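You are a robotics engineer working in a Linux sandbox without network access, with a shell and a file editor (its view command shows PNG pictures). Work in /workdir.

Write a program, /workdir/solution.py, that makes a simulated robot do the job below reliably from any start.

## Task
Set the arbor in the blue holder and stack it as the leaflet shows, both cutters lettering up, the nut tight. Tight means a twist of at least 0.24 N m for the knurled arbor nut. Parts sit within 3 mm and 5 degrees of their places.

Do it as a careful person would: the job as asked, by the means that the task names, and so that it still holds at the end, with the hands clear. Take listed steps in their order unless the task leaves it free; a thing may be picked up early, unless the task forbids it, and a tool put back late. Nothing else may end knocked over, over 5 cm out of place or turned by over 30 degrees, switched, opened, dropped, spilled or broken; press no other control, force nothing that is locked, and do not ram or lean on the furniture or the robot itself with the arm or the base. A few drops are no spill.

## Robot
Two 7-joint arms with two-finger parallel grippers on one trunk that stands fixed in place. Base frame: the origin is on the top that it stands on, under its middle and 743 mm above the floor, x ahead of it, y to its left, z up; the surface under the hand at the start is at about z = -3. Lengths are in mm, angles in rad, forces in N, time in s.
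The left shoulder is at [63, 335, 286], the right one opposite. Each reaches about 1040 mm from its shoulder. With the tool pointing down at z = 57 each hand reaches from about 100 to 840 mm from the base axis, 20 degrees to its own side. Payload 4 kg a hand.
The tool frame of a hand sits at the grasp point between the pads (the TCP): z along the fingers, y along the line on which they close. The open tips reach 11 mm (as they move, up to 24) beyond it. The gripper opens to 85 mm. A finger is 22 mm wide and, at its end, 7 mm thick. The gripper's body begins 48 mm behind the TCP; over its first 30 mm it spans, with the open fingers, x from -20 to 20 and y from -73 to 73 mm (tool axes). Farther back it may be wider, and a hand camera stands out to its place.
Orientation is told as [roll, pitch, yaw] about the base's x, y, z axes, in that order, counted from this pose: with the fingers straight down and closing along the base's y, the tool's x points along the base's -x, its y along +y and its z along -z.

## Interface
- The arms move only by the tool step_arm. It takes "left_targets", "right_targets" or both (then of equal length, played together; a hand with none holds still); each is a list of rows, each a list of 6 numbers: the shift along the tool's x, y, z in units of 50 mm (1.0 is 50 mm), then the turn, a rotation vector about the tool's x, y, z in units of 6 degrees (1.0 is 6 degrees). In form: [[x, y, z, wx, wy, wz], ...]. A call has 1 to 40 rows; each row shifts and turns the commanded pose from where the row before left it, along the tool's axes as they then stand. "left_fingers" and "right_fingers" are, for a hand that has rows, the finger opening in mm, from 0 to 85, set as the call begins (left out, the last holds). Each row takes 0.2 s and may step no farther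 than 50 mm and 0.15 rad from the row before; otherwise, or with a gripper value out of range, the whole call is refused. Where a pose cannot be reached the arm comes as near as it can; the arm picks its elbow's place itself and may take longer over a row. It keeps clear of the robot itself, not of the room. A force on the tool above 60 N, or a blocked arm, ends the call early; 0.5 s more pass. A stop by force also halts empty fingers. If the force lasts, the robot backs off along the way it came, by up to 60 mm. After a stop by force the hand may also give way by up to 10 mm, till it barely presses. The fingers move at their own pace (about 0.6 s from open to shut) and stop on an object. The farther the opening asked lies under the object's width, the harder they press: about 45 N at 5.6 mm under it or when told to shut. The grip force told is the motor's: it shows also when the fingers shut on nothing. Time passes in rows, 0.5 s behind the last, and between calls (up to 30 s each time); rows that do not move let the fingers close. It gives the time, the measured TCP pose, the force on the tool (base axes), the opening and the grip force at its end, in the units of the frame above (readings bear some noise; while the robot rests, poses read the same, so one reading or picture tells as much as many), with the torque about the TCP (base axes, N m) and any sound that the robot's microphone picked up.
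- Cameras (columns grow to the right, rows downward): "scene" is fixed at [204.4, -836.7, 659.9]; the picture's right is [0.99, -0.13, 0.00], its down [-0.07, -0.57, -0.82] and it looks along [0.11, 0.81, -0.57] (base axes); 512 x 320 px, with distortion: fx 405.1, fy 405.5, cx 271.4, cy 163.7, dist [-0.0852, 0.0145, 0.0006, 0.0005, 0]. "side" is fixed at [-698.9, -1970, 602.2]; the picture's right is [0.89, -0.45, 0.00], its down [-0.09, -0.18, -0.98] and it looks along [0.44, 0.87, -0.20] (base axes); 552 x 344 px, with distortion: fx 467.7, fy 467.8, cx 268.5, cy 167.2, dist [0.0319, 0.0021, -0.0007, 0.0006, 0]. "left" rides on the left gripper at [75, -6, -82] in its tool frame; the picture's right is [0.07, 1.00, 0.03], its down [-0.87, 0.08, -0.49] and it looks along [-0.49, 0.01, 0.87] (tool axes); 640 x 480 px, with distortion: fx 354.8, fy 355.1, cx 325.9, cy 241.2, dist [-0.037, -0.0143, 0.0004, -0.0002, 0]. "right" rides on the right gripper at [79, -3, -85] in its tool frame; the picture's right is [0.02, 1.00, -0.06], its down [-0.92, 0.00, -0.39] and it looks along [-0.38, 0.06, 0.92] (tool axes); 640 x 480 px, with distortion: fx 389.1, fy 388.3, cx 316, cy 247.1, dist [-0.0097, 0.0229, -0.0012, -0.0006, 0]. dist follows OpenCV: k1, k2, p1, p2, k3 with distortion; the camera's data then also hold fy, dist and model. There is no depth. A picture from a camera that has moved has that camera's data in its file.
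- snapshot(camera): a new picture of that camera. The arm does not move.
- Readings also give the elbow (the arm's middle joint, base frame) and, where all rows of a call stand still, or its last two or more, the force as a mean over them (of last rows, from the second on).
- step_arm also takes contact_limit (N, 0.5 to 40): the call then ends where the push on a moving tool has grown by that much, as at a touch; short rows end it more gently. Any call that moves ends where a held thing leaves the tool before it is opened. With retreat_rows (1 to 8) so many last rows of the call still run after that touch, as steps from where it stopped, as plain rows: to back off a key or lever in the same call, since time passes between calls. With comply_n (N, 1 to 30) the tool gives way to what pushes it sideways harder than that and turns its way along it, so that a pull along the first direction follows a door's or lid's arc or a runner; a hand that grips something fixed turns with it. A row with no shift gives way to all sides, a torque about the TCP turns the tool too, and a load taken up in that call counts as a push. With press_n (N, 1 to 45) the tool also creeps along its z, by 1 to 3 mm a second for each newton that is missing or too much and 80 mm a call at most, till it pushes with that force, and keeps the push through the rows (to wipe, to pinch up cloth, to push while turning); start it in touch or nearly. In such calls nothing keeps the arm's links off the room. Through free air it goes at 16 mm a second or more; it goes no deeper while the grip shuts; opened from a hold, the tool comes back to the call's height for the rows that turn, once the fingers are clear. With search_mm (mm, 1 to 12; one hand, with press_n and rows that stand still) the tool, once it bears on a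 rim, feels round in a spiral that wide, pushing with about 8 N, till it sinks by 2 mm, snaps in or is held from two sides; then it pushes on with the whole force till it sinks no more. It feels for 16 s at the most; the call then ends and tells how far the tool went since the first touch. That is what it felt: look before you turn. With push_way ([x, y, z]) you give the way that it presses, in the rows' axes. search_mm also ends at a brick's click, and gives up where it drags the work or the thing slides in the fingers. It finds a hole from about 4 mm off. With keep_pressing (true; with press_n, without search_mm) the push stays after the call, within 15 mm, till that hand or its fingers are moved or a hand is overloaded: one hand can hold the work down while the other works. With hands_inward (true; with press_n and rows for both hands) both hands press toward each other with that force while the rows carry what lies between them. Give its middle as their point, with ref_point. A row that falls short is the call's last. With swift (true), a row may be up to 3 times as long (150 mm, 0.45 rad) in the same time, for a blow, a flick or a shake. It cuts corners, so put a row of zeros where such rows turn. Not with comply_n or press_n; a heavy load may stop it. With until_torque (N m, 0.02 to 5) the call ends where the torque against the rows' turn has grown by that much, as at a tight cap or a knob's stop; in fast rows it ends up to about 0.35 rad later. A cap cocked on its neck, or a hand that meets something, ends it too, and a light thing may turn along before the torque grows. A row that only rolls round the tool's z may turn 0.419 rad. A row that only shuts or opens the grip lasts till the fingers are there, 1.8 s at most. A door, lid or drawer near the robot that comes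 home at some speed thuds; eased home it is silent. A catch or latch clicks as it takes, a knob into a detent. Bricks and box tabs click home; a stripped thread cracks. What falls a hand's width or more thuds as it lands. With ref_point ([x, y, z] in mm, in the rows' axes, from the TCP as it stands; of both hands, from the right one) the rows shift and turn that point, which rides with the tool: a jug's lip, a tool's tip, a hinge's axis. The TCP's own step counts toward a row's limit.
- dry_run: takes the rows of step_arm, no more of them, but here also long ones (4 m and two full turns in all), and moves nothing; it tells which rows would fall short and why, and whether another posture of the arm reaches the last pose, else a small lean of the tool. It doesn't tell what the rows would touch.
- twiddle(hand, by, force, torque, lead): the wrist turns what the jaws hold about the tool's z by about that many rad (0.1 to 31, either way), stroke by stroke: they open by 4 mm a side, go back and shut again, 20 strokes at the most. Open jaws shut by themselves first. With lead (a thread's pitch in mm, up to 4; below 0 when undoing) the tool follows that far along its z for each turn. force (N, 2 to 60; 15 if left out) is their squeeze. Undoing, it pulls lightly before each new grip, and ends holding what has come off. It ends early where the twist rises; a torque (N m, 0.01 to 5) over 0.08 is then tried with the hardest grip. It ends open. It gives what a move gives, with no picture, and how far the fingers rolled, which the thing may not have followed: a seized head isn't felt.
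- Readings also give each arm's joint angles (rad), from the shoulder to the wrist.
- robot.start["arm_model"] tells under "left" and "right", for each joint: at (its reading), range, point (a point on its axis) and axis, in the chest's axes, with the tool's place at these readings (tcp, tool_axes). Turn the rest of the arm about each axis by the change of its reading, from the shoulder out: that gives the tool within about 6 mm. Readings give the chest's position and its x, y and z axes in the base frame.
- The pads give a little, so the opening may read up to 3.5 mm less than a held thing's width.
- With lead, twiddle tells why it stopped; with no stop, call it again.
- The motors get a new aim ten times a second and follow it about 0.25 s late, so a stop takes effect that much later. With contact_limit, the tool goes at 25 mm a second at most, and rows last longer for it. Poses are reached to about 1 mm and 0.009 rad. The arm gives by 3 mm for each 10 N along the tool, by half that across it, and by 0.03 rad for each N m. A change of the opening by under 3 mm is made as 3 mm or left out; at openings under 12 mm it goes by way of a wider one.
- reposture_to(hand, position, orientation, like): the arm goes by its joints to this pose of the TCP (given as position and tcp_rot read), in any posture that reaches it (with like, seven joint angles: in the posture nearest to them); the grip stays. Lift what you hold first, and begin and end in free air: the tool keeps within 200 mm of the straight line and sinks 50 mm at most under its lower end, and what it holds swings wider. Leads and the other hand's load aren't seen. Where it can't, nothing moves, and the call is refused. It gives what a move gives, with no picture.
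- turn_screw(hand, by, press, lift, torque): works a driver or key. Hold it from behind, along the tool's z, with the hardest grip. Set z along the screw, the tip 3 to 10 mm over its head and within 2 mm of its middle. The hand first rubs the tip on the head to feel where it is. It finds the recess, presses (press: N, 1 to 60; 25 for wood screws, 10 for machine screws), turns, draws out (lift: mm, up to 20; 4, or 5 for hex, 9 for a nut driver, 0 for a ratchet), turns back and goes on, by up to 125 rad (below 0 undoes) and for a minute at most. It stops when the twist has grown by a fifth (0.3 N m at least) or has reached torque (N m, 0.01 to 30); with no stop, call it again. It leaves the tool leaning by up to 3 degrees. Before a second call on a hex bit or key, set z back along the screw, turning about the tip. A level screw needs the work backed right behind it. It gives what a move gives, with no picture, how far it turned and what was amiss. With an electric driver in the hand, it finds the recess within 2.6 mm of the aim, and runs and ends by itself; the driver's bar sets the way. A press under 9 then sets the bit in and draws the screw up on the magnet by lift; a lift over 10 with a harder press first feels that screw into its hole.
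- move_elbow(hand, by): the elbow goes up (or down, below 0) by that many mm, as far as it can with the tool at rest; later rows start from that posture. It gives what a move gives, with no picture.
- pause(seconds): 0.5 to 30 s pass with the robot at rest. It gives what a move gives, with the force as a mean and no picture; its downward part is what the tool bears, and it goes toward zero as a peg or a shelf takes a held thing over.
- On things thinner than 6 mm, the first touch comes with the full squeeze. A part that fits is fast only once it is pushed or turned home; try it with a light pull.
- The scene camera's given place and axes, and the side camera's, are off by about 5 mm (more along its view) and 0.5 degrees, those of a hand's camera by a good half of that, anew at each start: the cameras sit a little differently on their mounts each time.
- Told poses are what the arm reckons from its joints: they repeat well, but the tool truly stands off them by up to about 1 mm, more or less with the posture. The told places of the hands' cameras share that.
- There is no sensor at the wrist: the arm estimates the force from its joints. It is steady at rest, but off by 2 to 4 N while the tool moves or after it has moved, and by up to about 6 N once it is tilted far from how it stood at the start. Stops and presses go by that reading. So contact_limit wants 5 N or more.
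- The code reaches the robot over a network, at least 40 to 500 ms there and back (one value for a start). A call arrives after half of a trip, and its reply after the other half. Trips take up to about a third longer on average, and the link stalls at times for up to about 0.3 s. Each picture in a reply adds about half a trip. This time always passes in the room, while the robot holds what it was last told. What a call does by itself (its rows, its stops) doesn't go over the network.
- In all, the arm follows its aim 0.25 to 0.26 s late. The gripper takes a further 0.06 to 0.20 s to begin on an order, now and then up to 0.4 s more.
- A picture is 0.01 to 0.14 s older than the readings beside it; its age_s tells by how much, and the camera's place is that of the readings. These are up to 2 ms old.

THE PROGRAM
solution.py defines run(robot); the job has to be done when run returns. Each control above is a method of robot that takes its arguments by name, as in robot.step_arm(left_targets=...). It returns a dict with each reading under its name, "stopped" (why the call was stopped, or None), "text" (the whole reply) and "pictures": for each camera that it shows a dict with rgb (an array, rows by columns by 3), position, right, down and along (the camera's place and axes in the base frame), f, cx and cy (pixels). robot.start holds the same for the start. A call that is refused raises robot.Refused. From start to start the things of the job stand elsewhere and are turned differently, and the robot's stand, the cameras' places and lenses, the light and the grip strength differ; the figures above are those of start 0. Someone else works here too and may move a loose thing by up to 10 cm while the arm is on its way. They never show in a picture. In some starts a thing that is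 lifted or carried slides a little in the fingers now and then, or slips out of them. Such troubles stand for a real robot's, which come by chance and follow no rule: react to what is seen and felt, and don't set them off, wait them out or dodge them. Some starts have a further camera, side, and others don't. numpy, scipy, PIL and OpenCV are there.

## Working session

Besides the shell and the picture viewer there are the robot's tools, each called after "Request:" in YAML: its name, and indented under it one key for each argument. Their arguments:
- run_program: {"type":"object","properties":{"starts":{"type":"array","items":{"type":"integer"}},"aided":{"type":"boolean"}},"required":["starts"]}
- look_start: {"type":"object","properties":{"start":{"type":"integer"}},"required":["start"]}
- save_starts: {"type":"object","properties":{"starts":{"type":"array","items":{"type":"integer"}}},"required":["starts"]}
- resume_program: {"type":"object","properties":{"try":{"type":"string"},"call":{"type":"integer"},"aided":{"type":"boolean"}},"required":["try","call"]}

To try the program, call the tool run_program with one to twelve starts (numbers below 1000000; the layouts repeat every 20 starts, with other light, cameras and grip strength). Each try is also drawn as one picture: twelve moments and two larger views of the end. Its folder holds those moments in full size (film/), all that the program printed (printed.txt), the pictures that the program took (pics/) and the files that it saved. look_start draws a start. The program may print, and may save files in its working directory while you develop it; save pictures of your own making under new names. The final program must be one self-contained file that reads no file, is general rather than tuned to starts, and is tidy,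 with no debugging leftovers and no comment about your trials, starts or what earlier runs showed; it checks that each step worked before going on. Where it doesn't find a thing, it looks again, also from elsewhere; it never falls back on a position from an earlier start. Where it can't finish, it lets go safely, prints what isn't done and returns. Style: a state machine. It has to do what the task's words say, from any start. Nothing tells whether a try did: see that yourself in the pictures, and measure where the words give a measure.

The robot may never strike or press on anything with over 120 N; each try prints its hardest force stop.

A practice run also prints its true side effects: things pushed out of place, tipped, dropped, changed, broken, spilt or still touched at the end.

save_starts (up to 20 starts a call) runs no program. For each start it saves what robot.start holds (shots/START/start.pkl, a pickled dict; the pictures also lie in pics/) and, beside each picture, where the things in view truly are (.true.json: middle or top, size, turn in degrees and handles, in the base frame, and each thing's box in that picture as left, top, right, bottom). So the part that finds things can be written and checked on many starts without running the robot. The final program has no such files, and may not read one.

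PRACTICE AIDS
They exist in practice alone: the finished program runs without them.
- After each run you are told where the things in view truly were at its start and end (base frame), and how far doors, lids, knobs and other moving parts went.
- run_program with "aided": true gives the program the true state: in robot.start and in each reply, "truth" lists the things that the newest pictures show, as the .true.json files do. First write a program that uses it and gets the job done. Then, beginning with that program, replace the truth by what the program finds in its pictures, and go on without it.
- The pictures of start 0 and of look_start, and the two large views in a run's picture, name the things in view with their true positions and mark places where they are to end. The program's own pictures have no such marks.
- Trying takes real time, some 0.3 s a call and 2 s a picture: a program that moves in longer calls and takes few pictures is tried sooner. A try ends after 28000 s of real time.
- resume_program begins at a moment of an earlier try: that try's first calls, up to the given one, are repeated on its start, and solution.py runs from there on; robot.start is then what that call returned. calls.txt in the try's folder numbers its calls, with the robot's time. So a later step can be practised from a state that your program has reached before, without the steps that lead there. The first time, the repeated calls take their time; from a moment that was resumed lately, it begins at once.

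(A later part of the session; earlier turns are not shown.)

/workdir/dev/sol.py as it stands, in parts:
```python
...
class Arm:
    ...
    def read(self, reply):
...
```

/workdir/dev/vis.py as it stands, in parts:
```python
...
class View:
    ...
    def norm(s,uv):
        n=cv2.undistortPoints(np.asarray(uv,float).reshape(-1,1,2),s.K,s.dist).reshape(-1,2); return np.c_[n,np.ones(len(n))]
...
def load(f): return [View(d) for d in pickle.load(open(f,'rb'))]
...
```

```bash
cd /workdir; cat > tmp/letter.py <<'EOF'
import json,glob,cv2,numpy as np,sys
RUNS={'051_start419':(321,65,31),'051_start408':(294,75,32),'051_start400':(307,-98,30),'051_start401':(287,41,30),'051_start402':(323,121,24),'051_start404':(287,-36,32),'051_start405':(365,109,32),
'052_start403':(227,-78,26),'052_start406':(241,36,25),'052_start407':(331,-1,24),'052_start409':(307,-12,25),'052_start410':(277,78,28),'052_start411':(356,62,31),'052_start412':(325,92,29)}
if len(sys.argv)>1: RUNS=eval(sys.argv[1])
def face(f,d,c,r,n=230):
    A=np.array([d['right'],d['down'],d['along']]); y,x=np.mgrid[r:-r:n*1j,-r:r:n*1j]
    P=(np.array(c)+np.stack([x,y,0*x],-1)-d['position'])@A.T
    K=np.array([[d['f'],0,d['cx']],[0,d['fy'],d['cy']],[0,0,1]])
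    u=cv2.projectPoints(P.reshape(-1,3),np.zeros(3),np.zeros(3),K,np.array(d['dist'],float))[0].reshape(n,n,2).astype(np.float32)
    im=cv2.remap(cv2.imread(f[:-4]+'png'),u,None,cv2.INTER_CUBIC)
    return np.uint8(255*(im/255)**.65)
tiles=[]
for run,(x,y,z) in RUNS.items():
    top=np.array([x,y,z+105+15+20.]); L=[]
    calls=[l.split()[-1] for l in open(f'/workdir/runs/{run}/calls.txt') if l[0].isdigit()]
    F=[(f,json.load(open(f))) for f in sorted(glob.glob(f'/workdir/runs/{run}/pics/*.json')) if 'left' in f or 'right' in f]
    for (f,d),(f2,d2) in zip(F,F[1:]):
        p,p2=np.array(d['position']),np.array(d2['position'])
        if np.linalg.norm(p-top)<150 and np.hypot(*(p-p2)[:2])<30 and np.dot(d['along'],d2['along'])>.98 and abs(p2[2]-p[2])<70: L.append((f,d))
    print(run,[f.split('/')[-1][:-5] for f,d in L])
    for k,h,r in ((1,25,27),(3,20,22)):
        t=face(*L[k],[x,y,z+120+h],r); cv2.putText(t,run[-3:],(2,14),0,.5,(0,255,0),1); tiles.append(t)
tiles+=[tiles[0]*0]*(-len(tiles)%6)
cv2.imwrite('/workdir/tmp/letters.png',np.vstack([np.hstack(tiles[i:i+6]) for i in range(0,len(tiles),6)]))
EOF
python tmp/letter.py
```

```text
051_start419 ['110_left', '129_left', '137_left', '159_left', '175_left', '183_left', '202_left']
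051_start408 ['074_right', '191_right', '420_left', '514_right', '652_left', '677_right', '690_right', '697_right']
051_start400 ['187_left', '215_right', '233_right', '251_right', '273_right']
051_start401 ['208_right', '238_left', '253_left', '259_left', '411_right', '417_right', '436_right']
051_start402 ['076_right', '105_right', '130_right', '150_right', '244_right', '265_right']
051_start404 ['101_right', '108_right', '137_left', '157_left', '177_left', '201_right']
051_start405 ['109_right', '127_right', '135_right', '157_right', '175_right', '195_right', '207_right', '214_right']
052_start403 ['097_right', '247_right', '270_right', '276_right', '302_left', '324_left', '350_right', '376_left']
052_start406 ['125_left', '201_left', '208_left', '226_left', '309_left', '329_left', '354_right', '372_right']
052_start407 ['097_right', '105_right', '133_left', '153_right', '160_right', '182_right', '203_right']
052_start409 ['103_right', '112_right', '216_left', '229_left', '235_left', '250_left', '258_left', '277_left', '363_left']
052_start410 ['101_right', '178_right', '186_right', '216_left', '293_right', '299_right', '321_right', '348_left']
052_start411 ['184_right', '206_right', '226_right', '245_right', '260_right', '266_right']
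052_start412 ['078_right', '112_left', '128_left', '136_left', '162_right', '177_right', '182_right', '196_right', '202_right', '221_right']
```

```bash
cd /workdir && python - <<'EOF'
s=open('tmp/letter.py').read()
s=s.replace("if np.linalg.norm(p-top)<150 and","tcp=p+108*np.array(d['along'])+34*np.array(d['down'])\n        if np.linalg.norm(tcp-top)<38 and")
open('tmp/letter.py','w').write(s)
EOF
python tmp/letter.py
```

```text
051_start419 ['110_left', '137_left', '159_left', '183_left', '202_left']
051_start408 ['191_right', '420_left', '652_left', '677_right', '697_right']
051_start400 ['187_left', '215_right', '233_right', '251_right', '273_right']
051_start401 ['208_right', '238_left', '259_left', '417_right', '436_right']
051_start402 ['105_right', '130_right', '150_right', '244_right', '265_right']
051_start404 ['108_right', '137_left', '157_left', '177_left', '201_right']
051_start405 ['109_right', '135_right', '157_right', '175_right', '195_right', '214_right']
052_start403 ['276_right', '302_left', '324_left', '350_right', '376_left']
052_start406 ['208_left', '309_left', '329_left', '354_right', '372_right']
052_start407 ['105_right', '133_left', '160_right', '182_right', '203_right']
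052_start409 ['112_right', '216_left', '235_left', '258_left', '277_left']
052_start410 ['186_right', '216_left', '299_right', '321_right', '348_left']
052_start411 ['184_right', '206_right', '226_right', '245_right', '266_right']
052_start412 ['112_left', '136_left', '162_right', '182_right', '202_right', '221_right']
```

View /workdir/tmp/letters.png

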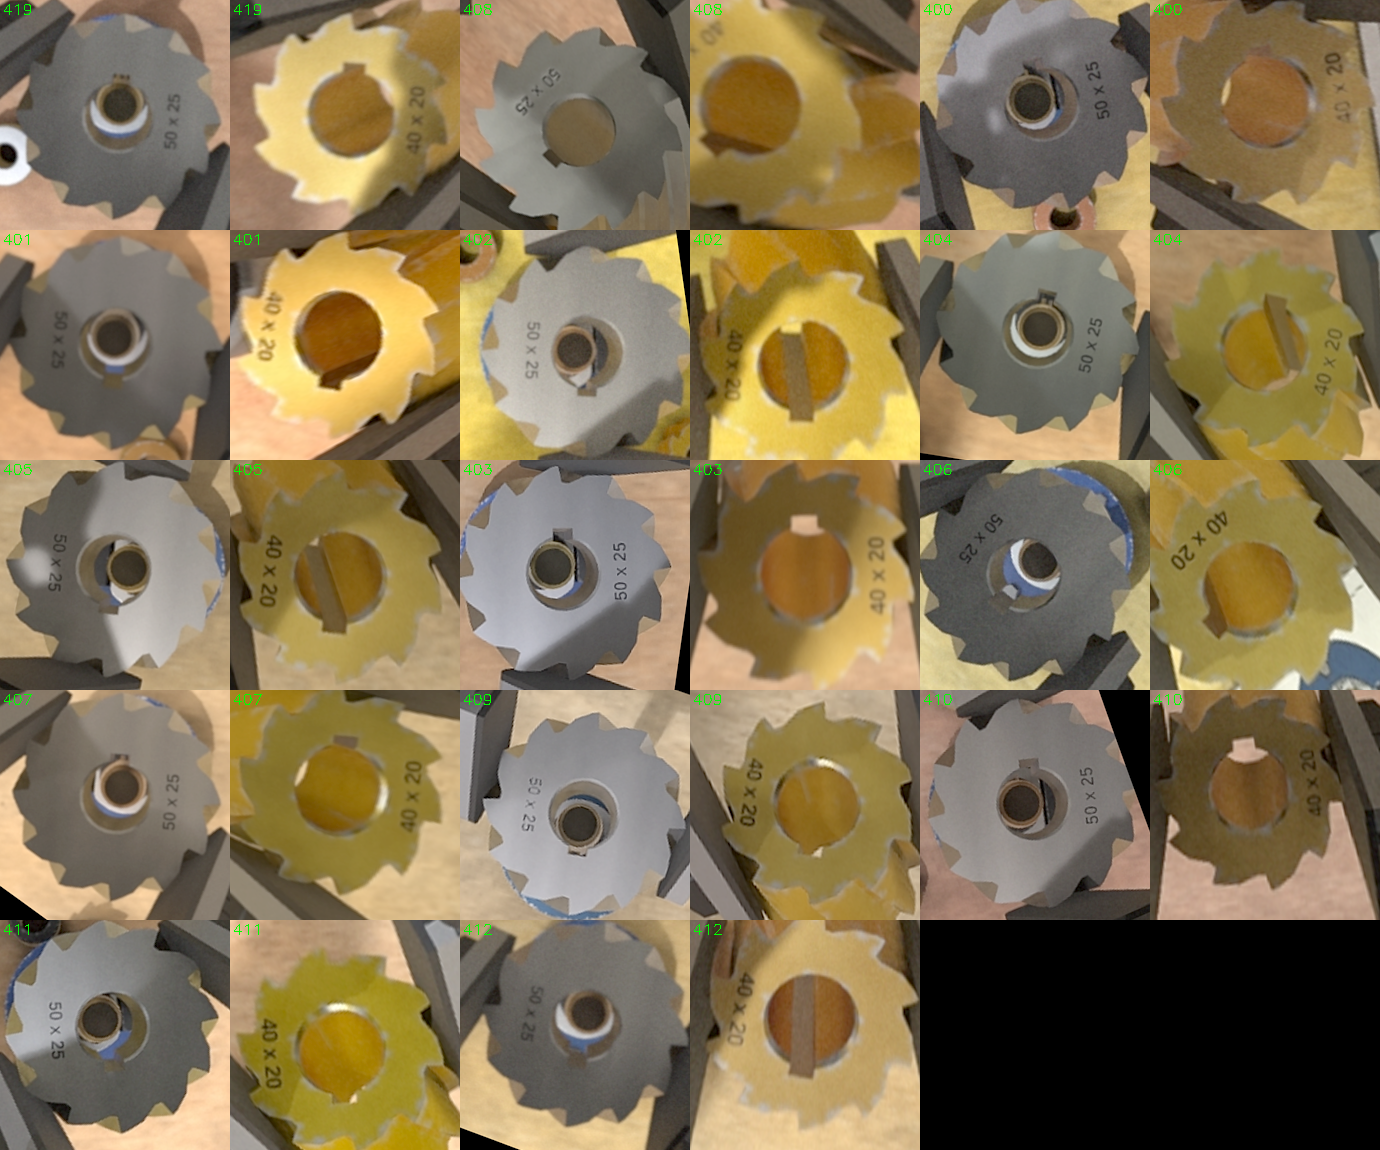

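Request:
run_program:
  starts: [413,414,415,416,417,418]

```text
start 413: the program ran to its end; ended at 1142 s after 433 calls; force stops 0; side effects: none; picture: runs/053_start413/film.png
truly, at the start (base frame, mm): stub arbor middle [199.0, 513.0, 100.0], turned -163.0 degrees; short collar middle [346.0, 19.0, 1.0], turned -97.0 degrees; large slab cutter middle [304.0, 114.0, 7.0], turned -80.0 degrees; long collar middle [177.0, 135.0, 4.0], turned 46.0 degrees; small slab cutter middle [403.0, 91.0, 5.0], turned -112.0 degrees; running bush middle [167.0, 218.0, 2.0], turned -111.0 degrees; knurled arbor nut middle [301.0, 9.0, 3.0], turned 82.0 degrees; leaflet middle [538.0, 275.0, 137.0], turned -81.0 degrees; arbor block middle [236.0, 422.0, 22.0], turned -54.0 degrees; anti-seize paste tin middle [451.0, 675.0, 25.0], turned -53.0 degrees; micrometer case middle [652.0, -183.0, 10.0], turned -102.0 degrees
truly, at the end (base frame, mm): stub arbor middle [273.0, 196.0, 28.0], turned -78.0 degrees; short collar middle [273.0, 196.0, 38.0], turned -77.0 degrees; large slab cutter middle [273.0, 196.0, 57.0], turned -78.0 degrees; long collar middle [273.0, 196.0, 79.0], turned -80.0 degrees; small slab cutter middle [273.0, 196.0, 98.0], turned -78.0 degrees; running bush middle [273.0, 196.0, 115.0], turned -65.0 degrees; knurled arbor nut middle [273.0, 196.0, 131.0], turned 142.0 degrees
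grasp: the right hand has lost what it held
grasp: the right hand has lost what it held
The arbor is stacked and its nut is tight.

start 414: the program ran to its end; ended at 1197 s after 426 calls; force stops 0; side effects: none; picture: runs/053_start414/film.png
truly, at the start (base frame, mm): stub arbor middle [443.0, 25.0, 98.0], turned -99.0 degrees; short collar middle [303.0, 69.0, -1.0], turned -41.0 degrees; large slab cutter middle [364.0, 80.0, 6.0], turned -124.0 degrees; long collar middle [511.0, 334.0, 3.0], turned -153.0 degrees; small slab cutter middle [239.0, -175.0, 3.0], turned 69.0 degrees; running bush middle [352.0, -124.0, 0.0], turned 138.0 degrees; knurled arbor nut middle [319.0, -16.0, 2.0], turned -8.0 degrees; leaflet middle [649.0, 161.0, 135.0], turned -99.0 degrees; arbor block middle [423.0, 341.0, 38.0], turned -102.0 degrees; micrometer case middle [588.0, -373.0, 8.0], turned -153.0 degrees
truly, at the end (base frame, mm): stub arbor middle [353.0, 161.0, 26.0], turned -99.0 degrees; short collar middle [353.0, 161.0, 37.0], turned -98.0 degrees; large slab cutter middle [353.0, 161.0, 55.0], turned -100.0 degrees; long collar middle [353.0, 161.0, 77.0], turned -97.0 degrees; small slab cutter middle [353.0, 161.0, 97.0], turned -98.0 degrees; running bush middle [353.0, 161.0, 114.0], turned 40.0 degrees; knurled arbor nut middle [353.0, 161.0, 129.0], turned -111.0 degrees
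grasp: the right hand has lost what it held
grasp: the right hand has lost what it held
grasp: the left hand has lost what it held
The arbor is stacked and its nut is tight.

start 415: the program ran to its end; ended at 668 s after 202 calls; force stops 0; side effects: none; picture: runs/053_start415/film.png
truly, at the start (base frame, mm): stub arbor middle [174.0, -12.0, 104.0], turned -176.0 degrees; short collar middle [471.0, 88.0, 5.0], turned 54.0 degrees; large slab cutter middle [355.0, -179.0, 11.0], turned 91.0 degrees; long collar middle [474.0, 168.0, 8.0], turned 39.0 degrees; small slab cutter middle [307.0, 173.0, 9.0], turned 160.0 degrees; running bush middle [466.0, -105.0, 6.0], turned 42.0 degrees; knurled arbor nut middle [278.0, 102.0, 7.0], turned -74.0 degrees; arbor block middle [372.0, 281.0, 26.0], turned -134.0 degrees; leaflet middle [644.0, 99.0, 133.0], turned -91.0 degrees; micrometer case middle [668.0, -368.0, 14.0], turned -84.0 degrees
truly, at the end (base frame, mm): stub arbor middle [354.0, 63.0, 32.0], turned 89.0 degrees; short collar middle [355.0, 63.0, 42.0], turned 90.0 degrees; large slab cutter middle [354.0, 63.0, 61.0], turned 89.0 degrees; long collar middle [354.0, 63.0, 83.0], turned 91.0 degrees; small slab cutter middle [354.0, 63.0, 102.0], turned 91.0 degrees; running bush middle [354.0, 63.0, 119.0], turned -168.0 degrees; knurled arbor nut middle [354.0, 63.0, 135.0], turned 63.0 degrees
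The arbor is stacked and its nut is tight.

start 416: the program ran to its end; ended at 921 s after 314 calls; force stops 0; side effects: none; picture: runs/053_start416/film.png
truly, at the start (base frame, mm): stub arbor middle [411.0, -20.0, 97.0], turned -48.0 degrees; short collar middle [159.0, -164.0, -2.0], turned -85.0 degrees; large slab cutter middle [369.0, 292.0, 4.0], turned 166.0 degrees; long collar middle [219.0, 27.0, 1.0], turned -25.0 degrees; small slab cutter middle [319.0, -166.0, 2.0], turned 147.0 degrees; running bush middle [351.0, 96.0, -1.0], turned 69.0 degrees; knurled arbor nut middle [217.0, -110.0, 0.0], turned -108.0 degrees; arbor block middle [470.0, 172.0, 19.0], turned -165.0 degrees; leaflet middle [567.0, -117.0, 120.0], turned -128.0 degrees; anti-seize paste tin middle [800.0, 103.0, 21.0], turned -174.0 degrees
truly, at the end (base frame, mm): stub arbor middle [291.0, 32.0, 25.0], turned -133.0 degrees; short collar middle [291.0, 32.0, 36.0], turned -135.0 degrees; large slab cutter middle [291.0, 32.0, 54.0], turned -132.0 degrees; long collar middle [291.0, 33.0, 76.0], turned -129.0 degrees; small slab cutter middle [291.0, 33.0, 96.0], turned -129.0 degrees; running bush middle [291.0, 32.0, 113.0], turned 65.0 degrees; knurled arbor nut middle [291.0, 32.0, 128.0], turned 97.0 degrees
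grasp: the left hand has lost what it held
The arbor is stacked and its nut is tight.

start 417: the program ran to its end; ended at 922 s after 279 calls; force stops 0; side effects: none; picture: runs/053_start417/film.png
truly, at the start (base frame, mm): stub arbor middle [180.0, 244.0, 99.0], turned -80.0 degrees; short collar middle [170.0, 151.0, 0.0], turned 105.0 degrees; large slab cutter middle [109.0, 231.0, 7.0], turned 123.0 degrees; long collar middle [284.0, 246.0, 4.0], turned 21.0 degrees; small slab cutter middle [203.0, -206.0, 4.0], turned 12.0 degrees; running bush middle [248.0, 183.0, 1.0], turned 174.0 degrees; knurled arbor nut middle [285.0, 26.0, 3.0], turned -97.0 degrees; arbor block middle [416.0, 361.0, 21.0], turned -47.0 degrees; leaflet middle [590.0, 263.0, 126.0], turned -103.0 degrees; micrometer case middle [660.0, -270.0, 10.0], turned -83.0 degrees; anti-seize paste tin middle [660.0, 547.0, 24.0], turned -72.0 degrees
truly, at the end (base frame, mm): stub arbor middle [324.0, 141.0, 27.0], turned -89.0 degrees; short collar middle [324.0, 142.0, 38.0], turned -92.0 degrees; large slab cutter middle [324.0, 141.0, 57.0], turned -90.0 degrees; long collar middle [324.0, 141.0, 79.0], turned -88.0 degrees; small slab cutter middle [323.0, 141.0, 98.0], turned -90.0 degrees; running bush middle [324.0, 141.0, 115.0], turned 11.0 degrees; knurled arbor nut middle [324.0, 141.0, 130.0], turned 169.0 degrees
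grasp: the nut is not where it was
The arbor is stacked and its nut is tight.

start 418: the program ran to its end; ended at 1070 s after 393 calls; force stops 0; side effects: none; picture: runs/053_start418/film.png
truly, at the start (base frame, mm): stub arbor middle [264.0, 90.0, 97.0], turned 110.0 degrees; short collar middle [135.0, 15.0, -2.0], turned 21.0 degrees; large slab cutter middle [261.0, -250.0, 5.0], turned 142.0 degrees; long collar middle [184.0, -58.0, 2.0], turned -173.0 degrees; small slab cutter middle [308.0, -113.0, 2.0], turned 43.0 degrees; running bush middle [67.0, 221.0, -1.0], turned -14.0 degrees; knurled arbor nut middle [140.0, -223.0, 1.0], turned -13.0 degrees; micrometer case middle [441.0, -465.0, 31.0], turned -161.0 degrees; leaflet middle [517.0, -62.0, 123.0], turned -106.0 degrees
truly, at the end (base frame, mm): stub arbor middle [229.0, 6.0, 25.0], turned 77.0 degrees; short collar middle [229.0, 6.0, 36.0], turned 76.0 degrees; large slab cutter middle [229.0, 6.0, 54.0], turned 79.0 degrees; long collar middle [229.0, 6.0, 76.0], turned 81.0 degrees; small slab cutter middle [229.0, 6.0, 96.0], turned 77.0 degrees; running bush middle [229.0, 6.0, 113.0], turned 120.0 degrees; knurled arbor nut middle [229.0, 6.0, 128.0], turned 161.0 degrees
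grasp: the left hand has lost what it held
grasp: the left hand has lost what it held
The arbor is stacked and its nut is tight.
```

```bash
cd /workdir; python tmp/letter.py "{'053_start413':(273,196,28),'053_start414':(353,161,26),'053_start415':(354,63,32),'053_start416':(291,32,25),'053_start417':(324,141,27),'053_start418':(229,6,25)}"; md5sum solution.py runs/05[123]_*/solution.py | cut -c1-32 | sort | uniq -c; for d in runs/05[123]_*; do echo $d $(grep -c "lost what" $d/printed.txt) $(grep -c "not where it was" $d/printed.txt) $(grep -c "met something" $d/printed.txt); done | awk '{print; s+=$2; n+=$2>0; m+=$3>0; k+=$4} END{print s,n,m,k}'; grep -nE "dbg|open\(|pickle|truth|start [0-9]" solution.py
```

```text
053_start413 ['125_right', '148_right', '170_right', '189_right', '282_right']
053_start414 ['280_right', '301_right', '329_left', '423_left', '444_left', '460_left']
053_start415 ['107_right', '137_left', '157_left', '183_right', '204_right']
053_start416 ['118_left', '252_right', '273_right', '295_right', '316_right', '341_left']
053_start417 ['109_right', '134_right', '156_right', '192_left', '221_right']
053_start418 ['143_left', '262_left', '284_left', '302_left', '327_right', '425_left']
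     21 6915759065f589f14e57e01e7609be50
runs/051_start400 0 1 0
runs/051_start401 3 0 0
runs/051_start402 0 1 0
runs/051_start404 0 0 0
runs/051_start405 0 0 0
runs/051_start408 4 0 1
runs/051_start419 0 0 0
runs/052_start403 2 0 0
runs/052_start406 2 0 0
runs/052_start407 0 0 0
runs/052_start409 2 0 0
runs/052_start410 1 1 0
runs/052_start411 0 1 0
runs/052_start412 0 0 0
runs/053_start413 2 0 0
runs/053_start414 3 0 0
runs/053_start415 0 0 0
runs/053_start416 1 0 0
runs/053_start417 0 1 0
runs/053_start418 2 0 0
22 10 5 1
```

View /workdir/tmp/letters.png

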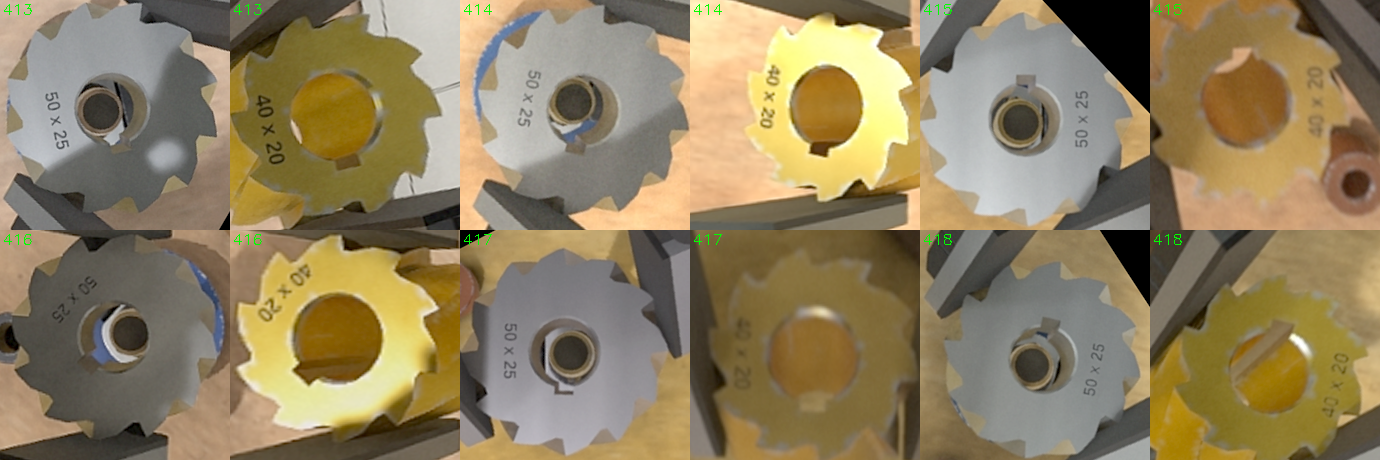

